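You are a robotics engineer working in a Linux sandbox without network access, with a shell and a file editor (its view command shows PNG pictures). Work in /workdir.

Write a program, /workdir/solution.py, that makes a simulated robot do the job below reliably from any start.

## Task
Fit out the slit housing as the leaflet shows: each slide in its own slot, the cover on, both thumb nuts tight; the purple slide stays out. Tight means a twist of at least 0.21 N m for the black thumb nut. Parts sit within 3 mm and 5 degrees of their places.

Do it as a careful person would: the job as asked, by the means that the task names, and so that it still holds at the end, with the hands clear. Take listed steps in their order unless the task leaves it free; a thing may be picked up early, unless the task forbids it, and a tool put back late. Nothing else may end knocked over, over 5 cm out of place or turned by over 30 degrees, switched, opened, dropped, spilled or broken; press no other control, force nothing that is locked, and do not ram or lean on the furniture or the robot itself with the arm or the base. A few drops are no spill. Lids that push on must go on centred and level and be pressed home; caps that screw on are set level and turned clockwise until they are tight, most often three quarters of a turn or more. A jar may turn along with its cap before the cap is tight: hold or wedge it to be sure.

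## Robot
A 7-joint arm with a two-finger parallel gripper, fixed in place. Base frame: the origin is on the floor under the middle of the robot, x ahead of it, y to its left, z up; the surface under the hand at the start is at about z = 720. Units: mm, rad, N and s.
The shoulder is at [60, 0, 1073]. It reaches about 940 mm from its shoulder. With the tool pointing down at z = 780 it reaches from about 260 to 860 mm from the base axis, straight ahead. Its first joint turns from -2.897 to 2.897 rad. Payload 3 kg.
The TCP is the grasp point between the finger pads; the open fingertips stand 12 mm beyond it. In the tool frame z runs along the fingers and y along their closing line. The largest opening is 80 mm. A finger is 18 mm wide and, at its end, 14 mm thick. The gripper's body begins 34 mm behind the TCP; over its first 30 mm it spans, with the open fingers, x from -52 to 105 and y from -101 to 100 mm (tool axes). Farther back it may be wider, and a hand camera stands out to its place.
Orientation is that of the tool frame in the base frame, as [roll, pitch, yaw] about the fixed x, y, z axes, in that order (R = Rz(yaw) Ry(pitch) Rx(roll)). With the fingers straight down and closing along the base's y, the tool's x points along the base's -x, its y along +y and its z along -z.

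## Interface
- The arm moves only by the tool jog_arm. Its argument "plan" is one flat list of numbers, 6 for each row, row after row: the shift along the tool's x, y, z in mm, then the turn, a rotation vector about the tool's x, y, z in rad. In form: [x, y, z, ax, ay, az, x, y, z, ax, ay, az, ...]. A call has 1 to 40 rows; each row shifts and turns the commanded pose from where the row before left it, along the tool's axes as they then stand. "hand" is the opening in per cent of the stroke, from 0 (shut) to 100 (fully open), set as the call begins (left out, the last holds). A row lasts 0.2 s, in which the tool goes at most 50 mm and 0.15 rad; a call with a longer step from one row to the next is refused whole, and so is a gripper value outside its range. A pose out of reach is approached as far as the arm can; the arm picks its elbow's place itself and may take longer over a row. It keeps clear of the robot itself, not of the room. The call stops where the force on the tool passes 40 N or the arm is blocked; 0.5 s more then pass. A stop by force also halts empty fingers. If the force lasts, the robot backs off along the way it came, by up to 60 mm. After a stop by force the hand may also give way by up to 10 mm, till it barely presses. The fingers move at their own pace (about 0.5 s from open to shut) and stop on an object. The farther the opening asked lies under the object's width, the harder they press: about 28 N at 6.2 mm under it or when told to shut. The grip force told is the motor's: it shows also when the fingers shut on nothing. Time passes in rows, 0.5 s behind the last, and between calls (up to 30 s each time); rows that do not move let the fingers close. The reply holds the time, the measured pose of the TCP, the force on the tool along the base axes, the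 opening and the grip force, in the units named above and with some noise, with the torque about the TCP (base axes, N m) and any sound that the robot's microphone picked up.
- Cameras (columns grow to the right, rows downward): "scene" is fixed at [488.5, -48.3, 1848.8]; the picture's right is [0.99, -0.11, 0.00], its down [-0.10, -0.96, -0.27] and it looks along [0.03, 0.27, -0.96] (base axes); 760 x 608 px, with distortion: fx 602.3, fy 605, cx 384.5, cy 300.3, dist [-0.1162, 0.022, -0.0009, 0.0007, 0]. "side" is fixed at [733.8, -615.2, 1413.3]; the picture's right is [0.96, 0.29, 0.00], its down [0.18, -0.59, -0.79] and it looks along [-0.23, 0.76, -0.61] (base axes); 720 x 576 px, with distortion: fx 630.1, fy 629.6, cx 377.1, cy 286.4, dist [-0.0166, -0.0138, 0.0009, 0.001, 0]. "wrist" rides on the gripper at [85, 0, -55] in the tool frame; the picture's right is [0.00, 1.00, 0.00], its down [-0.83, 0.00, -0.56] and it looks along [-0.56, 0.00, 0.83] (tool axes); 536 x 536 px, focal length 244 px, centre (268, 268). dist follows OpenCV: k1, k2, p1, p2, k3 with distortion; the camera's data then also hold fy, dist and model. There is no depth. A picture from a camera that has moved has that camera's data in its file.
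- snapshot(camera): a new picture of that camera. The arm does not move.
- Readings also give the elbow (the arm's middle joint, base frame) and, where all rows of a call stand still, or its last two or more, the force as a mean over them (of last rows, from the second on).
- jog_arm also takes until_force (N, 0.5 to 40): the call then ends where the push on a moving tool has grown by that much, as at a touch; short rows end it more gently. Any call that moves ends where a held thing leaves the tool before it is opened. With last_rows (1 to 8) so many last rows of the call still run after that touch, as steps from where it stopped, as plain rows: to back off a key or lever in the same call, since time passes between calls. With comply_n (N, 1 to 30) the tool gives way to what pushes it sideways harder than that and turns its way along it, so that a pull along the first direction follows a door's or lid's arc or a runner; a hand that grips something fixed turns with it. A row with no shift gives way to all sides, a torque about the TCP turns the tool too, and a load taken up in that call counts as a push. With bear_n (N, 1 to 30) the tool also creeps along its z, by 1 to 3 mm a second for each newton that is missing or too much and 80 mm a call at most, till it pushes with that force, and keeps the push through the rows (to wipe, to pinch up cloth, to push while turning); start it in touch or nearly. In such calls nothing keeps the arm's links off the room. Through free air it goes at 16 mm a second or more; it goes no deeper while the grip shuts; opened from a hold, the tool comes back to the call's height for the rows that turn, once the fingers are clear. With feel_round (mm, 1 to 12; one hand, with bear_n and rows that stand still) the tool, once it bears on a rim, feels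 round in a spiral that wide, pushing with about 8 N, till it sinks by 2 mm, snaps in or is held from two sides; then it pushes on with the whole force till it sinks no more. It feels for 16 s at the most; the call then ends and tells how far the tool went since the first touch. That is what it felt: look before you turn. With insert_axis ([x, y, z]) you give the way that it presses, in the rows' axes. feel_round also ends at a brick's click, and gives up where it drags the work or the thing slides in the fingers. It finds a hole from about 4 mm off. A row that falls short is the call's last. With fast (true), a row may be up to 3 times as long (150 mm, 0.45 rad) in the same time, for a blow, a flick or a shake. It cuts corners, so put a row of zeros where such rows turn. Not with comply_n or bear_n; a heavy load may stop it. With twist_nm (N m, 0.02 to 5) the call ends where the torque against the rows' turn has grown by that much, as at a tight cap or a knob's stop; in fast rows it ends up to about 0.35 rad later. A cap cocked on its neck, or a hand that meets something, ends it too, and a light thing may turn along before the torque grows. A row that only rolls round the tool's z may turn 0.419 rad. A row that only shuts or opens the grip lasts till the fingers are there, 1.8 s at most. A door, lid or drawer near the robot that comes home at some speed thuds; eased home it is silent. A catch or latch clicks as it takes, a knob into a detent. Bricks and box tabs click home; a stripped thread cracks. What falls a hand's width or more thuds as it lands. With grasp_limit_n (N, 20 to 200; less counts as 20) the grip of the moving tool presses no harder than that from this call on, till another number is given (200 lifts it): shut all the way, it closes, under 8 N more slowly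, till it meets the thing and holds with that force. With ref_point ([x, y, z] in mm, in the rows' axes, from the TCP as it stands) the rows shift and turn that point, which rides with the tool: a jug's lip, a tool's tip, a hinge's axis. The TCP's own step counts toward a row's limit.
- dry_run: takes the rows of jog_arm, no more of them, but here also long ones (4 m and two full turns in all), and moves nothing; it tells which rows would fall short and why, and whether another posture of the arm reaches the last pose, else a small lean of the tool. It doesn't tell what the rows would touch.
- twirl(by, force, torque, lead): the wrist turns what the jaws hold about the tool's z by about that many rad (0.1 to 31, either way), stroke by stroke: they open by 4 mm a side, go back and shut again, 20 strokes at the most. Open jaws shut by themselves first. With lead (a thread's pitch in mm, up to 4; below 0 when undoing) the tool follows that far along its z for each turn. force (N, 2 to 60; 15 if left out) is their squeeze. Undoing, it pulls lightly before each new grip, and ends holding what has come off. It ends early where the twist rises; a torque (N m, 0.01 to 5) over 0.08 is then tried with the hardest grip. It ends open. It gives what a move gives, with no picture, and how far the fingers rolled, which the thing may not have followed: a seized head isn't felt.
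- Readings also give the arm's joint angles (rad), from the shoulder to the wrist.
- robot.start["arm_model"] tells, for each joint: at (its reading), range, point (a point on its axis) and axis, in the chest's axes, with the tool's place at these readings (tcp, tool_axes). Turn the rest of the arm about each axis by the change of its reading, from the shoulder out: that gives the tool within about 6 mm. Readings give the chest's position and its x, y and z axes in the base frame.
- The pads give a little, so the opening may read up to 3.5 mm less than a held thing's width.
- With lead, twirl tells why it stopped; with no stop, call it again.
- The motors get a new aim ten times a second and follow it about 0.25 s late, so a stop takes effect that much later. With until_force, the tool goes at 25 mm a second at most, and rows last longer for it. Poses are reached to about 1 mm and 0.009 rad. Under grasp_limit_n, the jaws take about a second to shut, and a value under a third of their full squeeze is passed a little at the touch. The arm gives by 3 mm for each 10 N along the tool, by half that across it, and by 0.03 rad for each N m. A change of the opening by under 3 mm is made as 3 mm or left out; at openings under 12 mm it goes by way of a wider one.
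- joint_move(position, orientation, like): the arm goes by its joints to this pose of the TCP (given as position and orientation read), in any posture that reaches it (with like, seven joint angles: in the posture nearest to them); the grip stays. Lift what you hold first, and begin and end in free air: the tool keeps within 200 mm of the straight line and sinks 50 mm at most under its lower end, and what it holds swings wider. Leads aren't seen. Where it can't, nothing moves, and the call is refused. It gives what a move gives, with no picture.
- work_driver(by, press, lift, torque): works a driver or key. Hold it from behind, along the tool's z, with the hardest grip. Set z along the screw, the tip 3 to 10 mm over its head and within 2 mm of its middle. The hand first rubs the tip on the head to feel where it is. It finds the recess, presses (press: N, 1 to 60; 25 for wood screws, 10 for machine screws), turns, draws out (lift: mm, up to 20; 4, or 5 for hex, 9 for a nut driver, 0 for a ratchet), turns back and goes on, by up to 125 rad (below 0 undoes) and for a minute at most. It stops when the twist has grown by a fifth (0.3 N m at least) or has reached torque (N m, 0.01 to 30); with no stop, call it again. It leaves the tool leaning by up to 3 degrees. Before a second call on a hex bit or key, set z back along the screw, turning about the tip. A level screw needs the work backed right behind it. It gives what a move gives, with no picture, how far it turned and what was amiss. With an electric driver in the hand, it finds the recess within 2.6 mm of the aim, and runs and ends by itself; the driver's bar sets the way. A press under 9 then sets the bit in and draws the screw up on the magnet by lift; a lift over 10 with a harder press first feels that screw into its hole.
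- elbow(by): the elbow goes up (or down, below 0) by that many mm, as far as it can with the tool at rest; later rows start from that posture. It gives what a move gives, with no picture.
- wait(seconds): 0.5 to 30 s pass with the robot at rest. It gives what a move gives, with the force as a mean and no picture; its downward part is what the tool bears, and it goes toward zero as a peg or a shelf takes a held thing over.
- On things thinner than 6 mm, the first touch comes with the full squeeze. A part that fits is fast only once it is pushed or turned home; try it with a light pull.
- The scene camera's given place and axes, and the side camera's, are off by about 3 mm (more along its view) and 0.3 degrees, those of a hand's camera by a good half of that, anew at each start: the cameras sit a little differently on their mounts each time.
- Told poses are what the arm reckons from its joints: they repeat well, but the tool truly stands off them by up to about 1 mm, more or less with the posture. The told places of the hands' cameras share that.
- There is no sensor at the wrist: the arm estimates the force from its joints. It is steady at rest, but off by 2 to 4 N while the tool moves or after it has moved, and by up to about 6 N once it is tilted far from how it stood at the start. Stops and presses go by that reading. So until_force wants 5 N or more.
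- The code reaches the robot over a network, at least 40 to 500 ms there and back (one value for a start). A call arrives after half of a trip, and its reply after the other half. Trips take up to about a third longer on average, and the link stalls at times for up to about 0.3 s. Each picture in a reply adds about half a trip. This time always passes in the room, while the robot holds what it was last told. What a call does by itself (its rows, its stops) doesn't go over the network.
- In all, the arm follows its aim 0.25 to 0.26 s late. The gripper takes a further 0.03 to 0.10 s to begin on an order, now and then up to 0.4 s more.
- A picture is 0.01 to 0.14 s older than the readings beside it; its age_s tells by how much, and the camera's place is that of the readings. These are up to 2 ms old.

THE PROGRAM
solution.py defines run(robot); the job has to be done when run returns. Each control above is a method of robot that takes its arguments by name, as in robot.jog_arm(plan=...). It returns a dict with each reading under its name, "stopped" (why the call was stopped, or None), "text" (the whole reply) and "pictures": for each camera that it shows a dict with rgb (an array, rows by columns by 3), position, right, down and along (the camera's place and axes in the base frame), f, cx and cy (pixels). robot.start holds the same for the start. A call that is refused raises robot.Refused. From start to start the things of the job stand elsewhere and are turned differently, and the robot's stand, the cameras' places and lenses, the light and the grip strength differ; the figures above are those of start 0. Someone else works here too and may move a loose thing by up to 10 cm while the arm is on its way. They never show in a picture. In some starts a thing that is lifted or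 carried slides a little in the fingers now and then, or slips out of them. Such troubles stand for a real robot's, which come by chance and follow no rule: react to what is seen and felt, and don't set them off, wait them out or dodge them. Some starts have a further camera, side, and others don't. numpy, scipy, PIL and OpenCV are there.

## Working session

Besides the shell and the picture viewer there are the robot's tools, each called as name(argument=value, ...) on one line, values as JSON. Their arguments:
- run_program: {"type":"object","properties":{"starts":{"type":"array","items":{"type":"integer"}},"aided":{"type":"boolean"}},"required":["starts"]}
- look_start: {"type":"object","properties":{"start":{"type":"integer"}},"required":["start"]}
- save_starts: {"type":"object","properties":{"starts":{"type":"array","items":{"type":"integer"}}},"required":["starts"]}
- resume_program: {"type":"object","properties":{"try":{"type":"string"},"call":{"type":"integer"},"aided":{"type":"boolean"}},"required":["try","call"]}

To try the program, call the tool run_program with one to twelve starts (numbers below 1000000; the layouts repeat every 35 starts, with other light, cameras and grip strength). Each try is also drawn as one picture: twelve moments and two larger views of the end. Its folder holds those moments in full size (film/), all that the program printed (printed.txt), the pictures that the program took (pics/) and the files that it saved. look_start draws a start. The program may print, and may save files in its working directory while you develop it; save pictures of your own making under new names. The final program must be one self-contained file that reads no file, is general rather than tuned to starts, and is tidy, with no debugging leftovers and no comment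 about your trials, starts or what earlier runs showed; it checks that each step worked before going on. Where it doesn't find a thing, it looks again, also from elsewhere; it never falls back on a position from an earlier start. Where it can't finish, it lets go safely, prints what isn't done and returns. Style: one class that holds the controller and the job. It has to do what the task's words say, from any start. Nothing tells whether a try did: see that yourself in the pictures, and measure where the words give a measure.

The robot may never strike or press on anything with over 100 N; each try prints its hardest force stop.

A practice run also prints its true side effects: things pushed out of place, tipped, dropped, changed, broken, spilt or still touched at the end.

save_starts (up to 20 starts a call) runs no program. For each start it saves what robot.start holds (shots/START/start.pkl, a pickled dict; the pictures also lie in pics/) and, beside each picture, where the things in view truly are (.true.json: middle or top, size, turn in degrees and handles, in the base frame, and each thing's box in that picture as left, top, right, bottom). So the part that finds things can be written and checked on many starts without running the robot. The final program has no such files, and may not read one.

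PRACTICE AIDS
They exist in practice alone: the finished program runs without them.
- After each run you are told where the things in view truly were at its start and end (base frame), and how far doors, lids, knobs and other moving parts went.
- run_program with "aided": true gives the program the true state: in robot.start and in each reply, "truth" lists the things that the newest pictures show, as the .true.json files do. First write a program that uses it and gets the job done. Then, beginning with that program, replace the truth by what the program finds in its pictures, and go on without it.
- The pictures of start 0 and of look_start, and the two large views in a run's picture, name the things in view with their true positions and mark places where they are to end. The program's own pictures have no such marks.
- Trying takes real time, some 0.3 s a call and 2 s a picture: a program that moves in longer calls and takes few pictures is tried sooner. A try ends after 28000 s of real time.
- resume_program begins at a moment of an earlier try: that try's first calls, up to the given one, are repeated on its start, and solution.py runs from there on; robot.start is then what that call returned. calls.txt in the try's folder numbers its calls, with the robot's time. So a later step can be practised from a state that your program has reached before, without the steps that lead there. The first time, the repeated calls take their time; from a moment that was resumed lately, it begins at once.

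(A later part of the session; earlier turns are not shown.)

```bash
cd /workdir && ls && cat src/00_head.py src/10_models.py
```

```text
H.pkl
base.py
build.sh
cam.py
coarse.py
core.py
dev1.py
dev_common.py
dev_survey.py
mont.py
off.py
pics
prog.py
runs
shots
show_truth.py
solution.py
src
start0
t1.py
t2.py
t3.py
t4.py
tr.py
v
"""Fit out the slit housing as its leaflet shows.

The hand's camera surveys the bench, and models of the things are fitted to the
edges in its pictures.  Grips and paths are planned against these models.  Units
are mm, rad and N; a pose is a 4 x 4 matrix in the robot's base frame.
"""
import itertools
from types import SimpleNamespace

import cv2
import numpy as np
from scipy.spatial import KDTree
from scipy.spatial.transform import Rotation

X, Y, Z = np.eye(3)
DEG = np.pi / 180


def shift(x=0.0, y=0.0, z=0.0):
    pose = np.eye(4)
    pose[:3, 3] = x, y, z
    return pose


def turn(vector):
    pose = np.eye(4)
    pose[:3, :3] = cv2.Rodrigues(np.asarray(vector, float))[0]
    return pose


def flat(x, y, z, yaw):
    return shift(x, y, z) @ turn(yaw * Z)


def spread(xs=(0,), ys=(0,), zs=(0,), yaws=(0,)):
    """Level poses for all combinations of these places and turns."""
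    x, y, z, yaw = np.array(list(itertools.product(xs, ys, zs, yaws)), float).T
    poses = np.tile(np.eye(4), (len(x), 1, 1))
    poses[:, :3, :3], poses[:, :3, 3] = Rotation.from_rotvec(yaw[:, None] * Z).as_matrix(), np.c_[x, y, z]
    return poses


def steps(reach, step):
    return np.arange(-round(reach / step), round(reach / step) + 1) * step


def invert(pose):
    return np.linalg.inv(pose)


def raised(pose, height):
    return shift(0, 0, height) @ pose


def place(pose, points):
    return np.asarray(points, float) @ pose[:3, :3].T + pose[:3, 3]


def yaw_of(pose):
    return np.arctan2(pose[1, 0], pose[0, 0])


def lean_of(tool):
    """The angle between the fingers and straight down."""
    return np.arccos(np.clip(-tool[2, 2], -1, 1))


def rotvec(matrix):
    return Rotation.from_matrix(np.array(matrix[..., :3, :3])).as_rotvec()


def norm(vectors):
    return np.linalg.norm(vectors, axis=-1)


def apart(a, b):
    """Distance and angle between two poses."""
    return norm(a[:3, 3] - b[:3, 3]), norm(rotvec(invert(a) @ b))


def blend(a, b, share):
    pose = a @ turn(share * rotvec(invert(a) @ b))
    pose[:3, 3] = a[:3, 3] + share * (b[:3, 3] - a[:3, 3])
    return pose


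def box(x0, x1, y0, y1, z0, z1, pose=np.eye(4)):
    """A box is the pose of its middle, with its half sizes in the last row."""
    solid = pose @ shift((x0 + x1) / 2, (y0 + y1) / 2, (z0 + z1) / 2)
    solid[3, :3] = abs(x1 - x0) / 2, abs(y1 - y0) / 2, abs(z1 - z0) / 2
    return solid


def carry(pose, boxes):
    """The boxes as they stand when their frame has this pose (or these poses)."""
    boxes = np.array(boxes, float).reshape(-1, 4, 4)
    bare = boxes.copy()
    bare[:, 3, :3] = 0
    moved = np.asarray(pose)[..., None, :, :] @ bare
    moved[..., 3, :3] = boxes[:, 3, :3]
    return moved


def point_gaps(points, boxes):
    """Distance from each point to each box."""
    local = np.einsum("...kj,kji->...ki", points[..., None, :] - boxes[:, :3, 3], boxes[:, :3, :3])
    return norm(np.maximum(abs(local) - boxes[:, 3, :3], 0))


def box_gaps(movers, fixed, offsets=((0, 0, 0),), far=25.0):
    """Least gap, up to `far`, between the fixed boxes and each set of movers (n, m, 4, 4) at each offset."""
    offsets = np.array(offsets, float)
    gaps = np.full((len(movers), len(offsets)), far)
    reach = norm(movers[..., 3, :3])[..., None] + norm(offsets - offsets.mean(0)).max() + far
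    n, m, k = np.nonzero(point_gaps(movers[..., :3, 3] + offsets.mean(0), fixed) < reach)
    a, b = movers[n, m], fixed[k]
    own, other = a[:, :3, :3].transpose(0, 2, 1), b[:, :3, :3].transpose(0, 2, 1)
    axes = np.concatenate([own, other, np.cross(own[:, :, None], other[:, None]).reshape(-1, 9, 3)], 1)
    length = norm(axes)[..., None]
    axes = axes / np.maximum(length, 1e-3)
    radius = abs(axes @ a[:, :3, :3]) @ a[:, 3, :3, None] + abs(axes @ b[:, :3, :3]) @ b[:, 3, :3, None]
    gap = abs(axes @ (b[:, :3, 3:] - a[:, :3, 3:] - offsets.T)) - np.where(length > 1e-3, radius, np.inf)
    np.minimum.at(gaps, n, gap.max(1))
    return gaps


def hidden(eye, points, boxes):
    """Whether a box lies between the eye and each point."""
    if not len(boxes) or not len(points):
        return np.zeros(len(points), bool)
    start = np.einsum("kj,kji->ki", eye - boxes[:, :3, 3], boxes[:, :3, :3])
    ray = np.einsum("nj,kji->nki", points - eye, boxes[:, :3, :3])
    ray[abs(ray) < 1e-9] = 1e-9
    half = boxes[:, 3, :3] - 0.15
    one, two = (-half - start) / ray, (half - start) / ray
    enter, leave = np.minimum(one, two).max(-1), np.maximum(one, two).min(-1)
    return ((enter < leave) & (enter < 1) & (enter > 0)).any(1)


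def edge(a, b, one, two=None, dark=(0, 0, 0), step=3.0):
    """Points on an edge: place, direction, the normals of its faces, and its dark side if known."""
    a, b = np.array(a, float), np.array(b, float)
    count = max(2, round(norm(b - a) / step))
    along = (b - a) / norm(b - a)
    return [[a + (b - a) * (0.08 + 0.84 * (i + 0.5) / count), along, one, one if two is None else two, dark]
            for i in range(count)]


def box_edges(solid, step=3.0, keep=lambda point: True):
    axes, half, points = solid[:3, :3].T, solid[3, :3], []
    for i, s, t in itertools.product(range(3), (-1, 1), (-1, 1)):
        j, k = (i + 1) % 3, (i + 2) % 3
        middle = solid[:3, 3] + s * half[j] * axes[j] + t * half[k] * axes[k]
        if keep(middle):
            points += edge(middle - half[i] * axes[i], middle + half[i] * axes[i], s * axes[j], t * axes[k], step=step)
    return points


def opening_edges(x, half_x, half_y, z, chamfer=(0.0, 0.0), step=5.0):
    """The dark outline of a rectangular hole in a level face; the chamfer is (width, depth)."""
    points = []
    for out, half, along, length in ((X, half_x, Y, half_y), (-X, half_x, Y, half_y),
                                     (Y, half_y, X, half_x), (-Y, half_y, X, half_x)):
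        low = x * X + half * out + (z - chamfer[1]) * Z
        slope = chamfer[0] * Z - chamfer[1] * out if chamfer[0] else Z
        points += edge(low - length * along, low + length * along, slope, dark=-out, step=step)
        if chamfer[0]:
            rim = low + chamfer[0] * out + chamfer[1] * Z
            points += edge(rim - length * along, rim + length * along, -slope, dark=-out, step=step)
    return points


def ring(count):
    return [np.cos(a) * X + np.sin(a) * Y for a in np.arange(count) * 2 * np.pi / count]


def hole_edges(x, radius, z):
    return [[x * X + radius * out + z * Z, np.cross(Z, out), Z, Z, -out] for out in ring(12)]


def drum_edges(radius, z0, z1, ends):
    """The edges that can outline a dark upright cylinder."""
    points = []
    for out in ring(24):
        side = np.cross(Z, out)
        points += edge(radius * out + z0 * Z, radius * out + z1 * Z, out + 0.13 * side, out - 0.13 * side, -out)
        points += [[radius * out + z * Z, side, up * Z, out, -out - up * Z] for z, up in ((z0, -1), (z1, 1))[:ends]]
    return points


def drum(radius, z0, z1, x=0.0):
    return [box(-radius, radius, -0.42 * radius, 0.42 * radius, z0, z1, flat(x, 0, 0, a * DEG)) for a in range(0, 180, 45)]


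def corners(boxes):
    signs = np.array(list(itertools.product((-1, 1), repeat=3)))
    return np.concatenate([place(solid, signs * solid[3, :3]) for solid in boxes])


def grain_of(rgb):
    """The edges of a picture, with their directions as doubled angles."""
    level = 0.35 + 0.65 * rgb.mean(2, keepdims=True)
    slopes = [cv2.Sobel(rgb, -1, *order, scale=0.125) / level for order in ((1, 0), (0, 1))]
    dx, dy = [2 * slope - slope.mean(2, keepdims=True) for slope in slopes]
    power = (dx * dx + dy * dy).mean(2, keepdims=True)
    grain = np.dstack([(dx * dx - dy * dy).mean(2), 2 * (dx * dy).mean(2)]) / (power + 0.04 ** 2)
    return cv2.GaussianBlur(grain, (0, 0), 0.7)


def likeness(rgb, colour):
    """From 0 to 1, how much these colours, with the bench as 1, 1, 1, are like the named one."""
    *shares, spread_, dim, bright = COLOURS[colour]
    level = rgb.max(-1)
    off = norm(rgb / (rgb.sum(-1, keepdims=True) + 1e-6) - np.float32(shares)) / spread_
    return np.exp(-off ** 4) * np.clip((level - dim) / 0.2 + 1, 0, 1) * np.clip((bright - level) / 0.12 + 1, 0, 1)


def model(shape, edges=(), screens=(), **more):
    """Boxes to keep clear of, edges to look for, and the boxes that can hide these edges."""
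    return SimpleNamespace(shape=shape, edges=np.array(edges, float), screens=list(screens), **{"outline": False, **more})



# The hand, in the tool frame, without its fingers.
HAND = [box(-23, 23, -103, 103, -62, -34), box(-32, 32, -103, 103, -112, -62),
        box(-52, -25, -16, 16, -88, -45), box(-45, 45, -104, 104, -165, -112),
        box(-14, 14, -14, 14, -14, 14, shift(92.5, 0, -68.5) @ turn(-34 * DEG * Y)),
        box(-30, 30, -7, 7, -6, 6, shift(56, 0, -86) @ turn(-24 * DEG * Y))]
TIP = 12.0  # the fingertips stand this far beyond the TCP
PAD = np.array([(x, 0, z) for x in range(-8, 9, 2) for z in range(-9, 12, 2)], float)
DOWN = turn(np.pi * Y)  # fingers down, closing along y, camera on the -x side
CAMERA_TILT = 34.2 * DEG

# The things.  Slides and cassettes have z from the foot to the tab; the others stand on z = 0.
BENCH_Z = 720.0
TOP = 50.0  # of the housing
SLOTS = (-48.0, -24.0, 0.0, 24.0, 48.0)
POCKETS = (-81.5, 81.5)
STUDS = (-127.5, 127.5)
STUD_TOP = TOP + 20.0
LENGTH, SHOULDER = 59.0, 34.0  # of a slide or cassette, and where its tab begins
TAB = box(-6, 6, -8, 8, SHOULDER, LENGTH)
PLATE = box(-1.5, 1.5, -20, 20, 0, SHOULDER)
CASE = box(-11, 11, -20, 20, 0, SHOULDER)
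BODY = box(-145, 145, -30, 30, 0, TOP)
WOOD = box(-100, 100, -35, 35, 0, 32)
LID = box(-145, 145, -27, 27, 0, 6)
REST_TOP = 14.0
BOARD = shift(0, 0, 5.8) @ turn(60 * DEG * X)  # the leaflet's face, from the middle of its lower edge
PRINT = [(-210, 0, 210, 0), (-210, 0, -210, 200), (210, 0, 210, 200), (-202, 8.5, 202, 8.5), (-202, 96.5, 202, 96.5),
         (50, 9, 50, 96), (-103, 9, -103, 96), (56, 25.5, 193, 25.5), (56, 66.5, 193, 66.5), (56, 26, 56, 66)]
PLAN_VIEW = np.array([124.0, 46.0, 0.0])  # the middle of the leaflet's picture from above
LYING = turn(np.pi / 2 * Y)
KNOB = box(-7, 7, -13.3, 13.3, 12, 26)

# A part also has: the middle of its coloured piece; the ways it rests on the bench; its handles, as a box, the
# axis to close along and a cost; the turns about z that leave it alike; how far above its seat it first can
# touch; how far it may slide into its seat by itself; and how far the tool may lean there.
MODELS = {
    "slide": model(
        [PLATE, TAB], box_edges(PLATE, 4, lambda p: p[0] != 0) + box_edges(TAB, 3), [PLATE, TAB],
        coloured=(0, 0, 46.5), rests=[shift(0, 0, 1.5) @ turn(82.6 * DEG * Y)], spins=[0], entry=34, fall=22, lean=56,
        handles=[(TAB, 1, 0), (TAB, 0, 0.3), (PLATE, 1, 0.5), (TAB, 2, 0.7), (box(-1.5, 1.5, -8, 8, 0, LENGTH), 2, 0.7)]),
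    "cassette": model(
        [CASE, TAB], box_edges(CASE, 4) + box_edges(TAB, 3), [CASE, TAB],
        coloured=(0, 0, 17), rests=[np.eye(4), shift(0, 0, 11) @ LYING, shift(0, 0, 20) @ LYING @ turn(np.pi / 2 * Z)],
        spins=[0], entry=34, fall=20, lean=56,
        handles=[(TAB, 0, 0), (TAB, 1, 0), (CASE, 1, 0.8), (box(-6, 6, -8, 8, 0, LENGTH), 2, 1.0)]),
    "nut": model(
        drum(13.5, 10, 26) + drum(8.5, 0, 10), drum_edges(13.4, 10, 26, 2) + drum_edges(8.4, 0, 10, 1),
        drum(12, 10.5, 25.5), outline=True,
        coloured=(0, 0, 15), rests=[np.eye(4), shift(0, 0, 13.5) @ LYING, shift(0, 0, 26) @ turn(np.pi * Y)],
        spins=range(0, 180, 15), entry=14, fall=0, lean=4, handles=[(KNOB, 1, 0)]),
    "cover": model(
        [LID], box_edges(LID, 8, lambda p: p[2] == 6) + opening_edges(0, 91, 10, 6, step=8)
        + [p for x in STUDS for p in hole_edges(x, 4.7, 6)],
        coloured=(0, 0, 3), rests=[np.eye(4)], spins=[0], entry=25, fall=3, lean=40,
        handles=[(box(x - 9, x + 9, -27, 27, 0, 6), 1, abs(x) / 50) for x in (0, -30, 30, -60, 60)]),
    "rest": model([box(-105, 105, -8, 8, 0, 4)] + [box(x - 6, x + 6, -41, 41, 0, REST_TOP) for x in (-105, 105)]),
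    "block": model([WOOD], box_edges(WOOD, 8, lambda p: p[2] == 32)
                   + [p for x in np.arange(-80, 81, 32) for p in opening_edges(x, 2.1, 20.65, 32, (1.25, 1.25), 8)]),
    "housing": model([BODY, box(-165, 165, -50, 50, 0, 6), box(-158, 158, -18, 18, 10, 46), box(145, 172, -13, 13, 14, 42)]
                     + [box(x - 4, x + 4, -4, 4, TOP, STUD_TOP) for x in STUDS]
                     + [box(x - 5, x + 5, y - 5, y + 5, 6, 11) for x in (-155, 155) for y in (-40, 40)],
                     box_edges(BODY, 6, lambda p: p[2] == TOP)
                     + [p for x in SLOTS for p in opening_edges(x, 2.1, 20.65, TOP, (1.25, 1.25), 8)]
                     + [p for x in POCKETS for p in opening_edges(x, 11.6, 20.65, TOP, (1.25, 1.25))]),
    "leaflet": model([box(-211, 211, -1, 301, -6, 1, BOARD), box(-211, 211, 0, 195, 0, 4), box(-150, 150, 120, 195, 0, 200)],
                     [p for u0, v0, u1, v1 in PRINT
                      for p in edge(*place(BOARD, [(u0, v0, 0), (u1, v1, 0)]), BOARD[:3, 2], step=14)]),
    "bench": model([box(-800, 800, -200, 900, -60, 0)]),
}

# Shares of red, green and blue, their tolerance, and the least and most brightness against the bench.
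COLOURS = {
    "red": (0.62, 0.19, 0.19, 0.12, 0.45, 3), "green": (0.20, 0.50, 0.30, 0.10, 0.45, 3),
    "blue": (0.16, 0.27, 0.57, 0.12, 0.45, 3), "purple": (0.32, 0.23, 0.45, 0.08, 0.45, 3),
    "yellow": (0.49, 0.40, 0.11, 0.10, 1.15, 3), "white": (0.325, 0.33, 0.345, 0.05, 1.35, 3),
    "brass": (0.48, 0.38, 0.14, 0.12, 0.3, 3), "black": (0.32, 0.32, 0.36, 0.15, 0, 0.3),
}
SLIDES = ("red", "green", "blue", "yellow", "white")
PARTS = {"red": ("slide", "red"), "green": ("slide", "green"), "blue": ("slide", "blue"), "purple": ("slide", "purple"),
         "first nut": ("nut", "black"), "second nut": ("nut", "black"), "yellow": ("slide", "yellow"),
         "first cassette": ("cassette", "brass"), "second cassette": ("cassette", "brass"), "white": ("slide", "white")}
BENCH_AREA = (-540, 570, -165, 290)  # in the housing's frame: x from, x to, y from, y to

# How far a fit may shift and turn a thing.
ON_TOP = (10, 10, 0.01, 1e-4, 1e-4, 0.2)
FREE = (8, 8, 8, 0.2, 0.2, 0.2)
IN_GRIP = (3, 0.7, 3, 0.015, 0.08, 0.015)

LIFT = 72.0  # this far over a grip, the fingers are clear of all that stands on the bench
TWIST = 0.38  # asked of a nut: well over the 0.21 N m that make it tight
PITCH = 1.25  # of the studs' thread

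# The camera's places for a survey, looking straight down: x, y, height and half turns, in the housing's frame.
SURVEY = [(-390, 120, 270, 0), (-330, -20, 290, 0), (-190, 30, 300, 0), (-50, 10, 290, 0), (100, 10, 290, 0),
          (330, 10, 300, 1), (190, 10, 300, 1), (50, 10, 290, 1), (-100, 10, 290, 1)]
SECOND_SURVEY = [(-230, -70, 260, 1), (-400, 10, 260, 1), (-450, 170, 260, 0), (-340, 190, 280, 0), (-260, 70, 280, 0),
                 (-110, -60, 250, 0), (20, 40, 280, 0), (150, -60, 250, 0), (290, -50, 260, 1), (410, 70, 260, 1)]
```

```bash
cd /workdir && cat src/20_arm.py
```

```text
class SlitHousingJob:
    """The robot's controller and the job."""

    def __init__(self, robot):
        self.robot = robot
        self.things = {}
        self.held = None  # the name of the part in the hand
        self.in_hand = np.eye(4)  # its pose in the tool frame
        self.held_width = 0.0
        self.views = []
        self.places = {}  # where each part belongs, in the housing's frame, in the leaflet's order
        self.postures = {}
        self.bench = None
        self.grey = None
        self.mount = np.eye(4)  # the true camera frame in the told one
        self.opening = 80.0
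        self.note(robot.start)
        self.aim = self.pose
        model = robot.start["arm_model"]
        axes, origin = np.array(robot.start["chest axes"]), np.array(robot.start["chest position"])
        self.rest = np.array(model["at"])
        self.low, self.high = np.array(model["range"]).T
        self.pivots = np.array(model["point"]) @ axes + origin
        self.axes = np.array(model["axis"]) @ axes
        self.axes /= norm(self.axes)[:, None]
        self.tool = shift(*(np.array(model["tcp"]) @ axes + origin)) @ turn(
            rotvec((np.array(model["tool_axes"]) @ axes).T))

    # ------------------------------------------------------------ kinematics

    def forward(self, joints):
        """Tool poses, joint pivots and joint axes for rows of joint angles."""
        count = len(joints)
        rot, origin = np.tile(np.eye(3), (count, 1, 1)), np.zeros((count, 3))
        pivots, axes = np.zeros((count, 7, 3)), np.zeros((count, 7, 3))
        for i, (pivot, axis) in enumerate(zip(self.pivots, self.axes)):
            pivots[:, i], axes[:, i] = rot @ pivot + origin, rot @ axis
            angle = (joints[:, i] - self.rest[i])[:, None, None]
            cross = np.cross(np.eye(3), axis)
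            rot = rot @ (np.eye(3) + np.sin(angle) * cross + (1 - np.cos(angle)) * cross @ cross)
            origin = pivots[:, i] - rot @ pivot
        poses = np.tile(np.eye(4), (count, 1, 1))
        poses[:, :3, :3], poses[:, :3, 3] = rot, origin
        return poses @ self.tool, pivots, axes

    def solve(self, goals, joints, rounds=45, ease=0.25):
        """Joint angles for the goal poses, from these seeds; also which goals were reached."""
        joints = np.array(joints, float)
        goals = np.broadcast_to(goals, (len(joints), 4, 4))
        middle, span = (self.high + self.low) / 2, (self.high - self.low) / 2
        for left in range(rounds, -1, -1):
            poses, pivots, axes = self.forward(joints)
            error = np.hstack([(goals[:, :3, 3] - poses[:, :3, 3]) / 300,
                               rotvec(goals[:, :3, :3] @ poses[:, :3, :3].transpose(0, 2, 1))])
            if not left:
                return joints, norm(error) < 0.003
            columns = np.concatenate([np.cross(axes, poses[:, None, :3, 3] - pivots) / 300, axes], 2)
            rows = columns.transpose(0, 2, 1)
            drift = -ease * (left > 8) * ((joints - middle) / span) ** 5
            drift[:, 2] -= 0.2 * ease * (left > 8) * joints[:, 2]
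            wanted = error[..., None] - rows @ drift[..., None]
            step = drift + (columns @ np.linalg.solve(rows @ columns + 1e-3 * np.eye(6), wanted))[..., 0]
            step /= np.maximum(1, abs(step).max(1, keepdims=True) / 0.4)
            joints = np.clip(joints + step, self.low + 0.04, self.high - 0.04)

    def strain(self, joints):
        """How awkward a posture is: near its joints' ends, stretched, or with the elbow out."""
        room = np.minimum(joints - self.low, self.high - joints)
        return ((np.maximum(0, 0.45 - room) ** 2).sum(-1) * 12 + 0.3 * joints[..., 2] ** 2
                + 0.08 * joints[..., 4] ** 2 + 6 * np.maximum(0, 0.9 - joints[..., 3]) ** 2)

    def posture(self, poses, leave_out=(), seed=None):
        """The best posture at the first pose from which the arm passes through the others."""
        offset = poses[0][:3, 3] - self.pivots[0]
        bearing = np.arctan2(offset[1], offset[0])
        seeds = [[bearing + swing, 0.4, -swing, 2.0, roll, 0.7, spin] for swing, roll, spin in
                 itertools.product((-0.6, 0, 0.6), (-1.2, 0, 1.2), (-2.6, -0.8, 1.0))]
        first, good = self.solve(poses[0], seeds if seed is None else [seed])
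        first = joints = first[good]
        cost = np.zeros(len(first))
        for pose in poses:
            if not len(first):
                return None, np.inf
            after, good = self.solve(pose, joints, 14, 0.1)
            good &= (abs(after - joints).max(1) < 1.2) & (self.link_gaps(after, leave_out) > 5)
            first, joints, cost = first[good], after[good], np.maximum(cost, self.strain(after))[good]
        if not len(first):
            return None, np.inf
        best = np.argmin(cost + 0.02 * abs(first - self.joints).sum(1))
        return first[best], cost[best]

    # ------------------------------------------------------------ clearance

    @staticmethod
    def fingers(opening):
        inner = opening / 2
        return [part for s in (-1, 1) for part in (
            box(-9, 9, s * inner, s * (inner + 14), -12, TIP),
            box(-10, 10, s * (inner + 2), s * (inner + 21), -22, -12),
            box(-11, 11, s * (inner + 4), s * (inner + 27), -36, -22))]

    def obstacles(self, leave_out=()):
        solids = [carry(thing.pose, thing.shape) for name, thing in self.things.items()
                  if name not in leave_out and name != self.held]
        return np.concatenate(solids) if solids else np.zeros((0, 4, 4))

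    def load(self):
        """The boxes of the held part, in the tool frame."""
        if self.held is None:
            return []
        return list(carry(self.in_hand, self.things[self.held].shape))

    def gaps(self, poses, boxes, leave_out=()):
        """Least gap between the things and these boxes of the tool, at each pose."""
        return box_gaps(carry(np.array(poses), boxes), self.obstacles(leave_out))[:, 0]

    def link_gaps(self, joints, leave_out=()):
        """Least gap between the things and the forearm and wrist, taken as balls."""
        poses, pivots, axes = self.forward(joints)
        elbow, wrist, across = pivots[:, 3], pivots[:, 5], axes[:, 5]
        balls = [wrist + s * across for s in (-45, 0, 55)] + [poses[:, :3, 3] - 215 * poses[:, :3, 2]]
        balls += [elbow + s * (wrist - elbow) for s in (0, 0.25, 0.5, 0.75)]
        radii = np.array([62, 62, 62, 58, 95, 95, 95, 100])
        gaps = point_gaps(np.stack(balls, 1), self.obstacles(leave_out)) - radii[:, None]
        return gaps.min((1, 2), initial=100)

    # ------------------------------------------------------------ motion

    def note(self, reply):
        self.reply = reply
        self.pose = shift(*reply["position"])
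        self.pose[:3, :3] = Rotation.from_euler("xyz", reply["orientation"]).as_matrix()
        self.joints = np.array(reply["joint angles"])
        self.width = reply["width"]
        if reply["stopped"] or "out of reach" in reply["text"]:
            self.aim = self.pose
        if self.held and self.width < self.held_width - 4:
            name = self.let_go()
            raise RuntimeError(f"the {name} slipped out of the fingers")

    def let_go(self):
        """Book the held part as lying where the hand has it, until a look tells better."""
        name, self.held = self.held, None
        self.things[name].pose = self.pose @ self.in_hand
        self.things[name].sure = False
        return name

    def rows(self, goal, pace):
        distance, angle = apart(self.aim, goal)
        count = int(np.clip(np.ceil(max(distance / pace, angle / min(0.12, pace / 100))), 1, 40))
        stations = [blend(self.aim, goal, i / count) for i in range(count + 1)]
        moves = [invert(a) @ b for a, b in zip(stations, stations[1:])]
        return [float(v) for step in moves for v in (*step[:3, 3], *rotvec(step))]

    def line(self, goal, pace=20.0, **options):
        """Move the tool along a straight line; tells why it stopped, if it did."""
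        plan = self.rows(goal, pace)
        self.aim = goal
        self.note(self.robot.jog_arm(plan=plan, **options))
        return self.reply["stopped"]

    def set_opening(self, opening, **options):
        self.opening = opening
        self.note(self.robot.jog_arm(plan=[0.0] * 18, hand=float(np.clip(opening / 0.8, 0, 100)), **options))

    def hop(self, pose, joints):
        self.aim = pose
        self.note(self.robot.joint_move(
            position=[float(v) for v in pose[:3, 3]], like=[float(v) for v in joints],
            orientation=[float(v) for v in Rotation.from_matrix(pose[:3, :3]).as_euler("xyz")]))
        return self.reply["stopped"]

    def route(self, goal, joints):
        """Stations of a low, free way to the goal pose in the given posture."""
        solids = HAND + self.fingers(self.opening) + self.load()
        count = int(max(2, np.ceil(abs(joints - self.joints).max() / 0.7),
                        np.ceil(apart(self.pose, goal)[0] / 170)))
        inward = -self.bench[:3, 1]
        detours = sorted(itertools.product((0, 30, 60, 100, 160, 240, 320), (0, 60, 130)), key=sum)
        for (up, back), steep in itertools.product(detours, (False, True)):
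            if steep and not up:
                continue
            shares = np.linspace(0, 1, count + 1)
            shares = shares if steep else shares[1:-1]
            seeds = self.joints + shares[:, None] * (joints - self.joints)
            poses = self.forward(seeds)[0]
            poses[:, :3, 3] = self.pose[:3, 3] + shares[:, None] * (goal - self.pose)[:3, 3] + up * Z + back * inward
            stations, good = self.solve(poses, seeds, 25, 0.1)
            if not good.all():
                poses = self.forward(stations)[0]
            stations = np.vstack([self.joints, stations, joints])
            if abs(np.diff(stations, axis=0)).max() > 1.1:
                continue
            fine = np.vstack([np.linspace(a, b, 14) for a, b in zip(stations, stations[1:])])
            gaps = np.minimum(self.gaps(self.forward(fine)[0], solids), self.link_gaps(fine))
            ends = np.minimum(gaps[0] - 2 + np.arange(len(gaps)), gaps[-1] - 2 + np.arange(len(gaps))[::-1])
            if (gaps > np.minimum(15, ends)).all():
                return list(zip([*poses, goal], stations[1:]))
        return None

    def travel(self, goal, joints=None):
        """Go through free air to the goal pose."""
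        if joints is None:
            joints = self.posture([goal])[0]
        stations = None if joints is None else self.route(goal, joints)
        if stations is None:
            raise RuntimeError("there is no free way for the arm")
        for pose, station in stations:
            if self.hop(pose, station):
                raise RuntimeError("a move was stopped: " + self.reply["stopped"])
```

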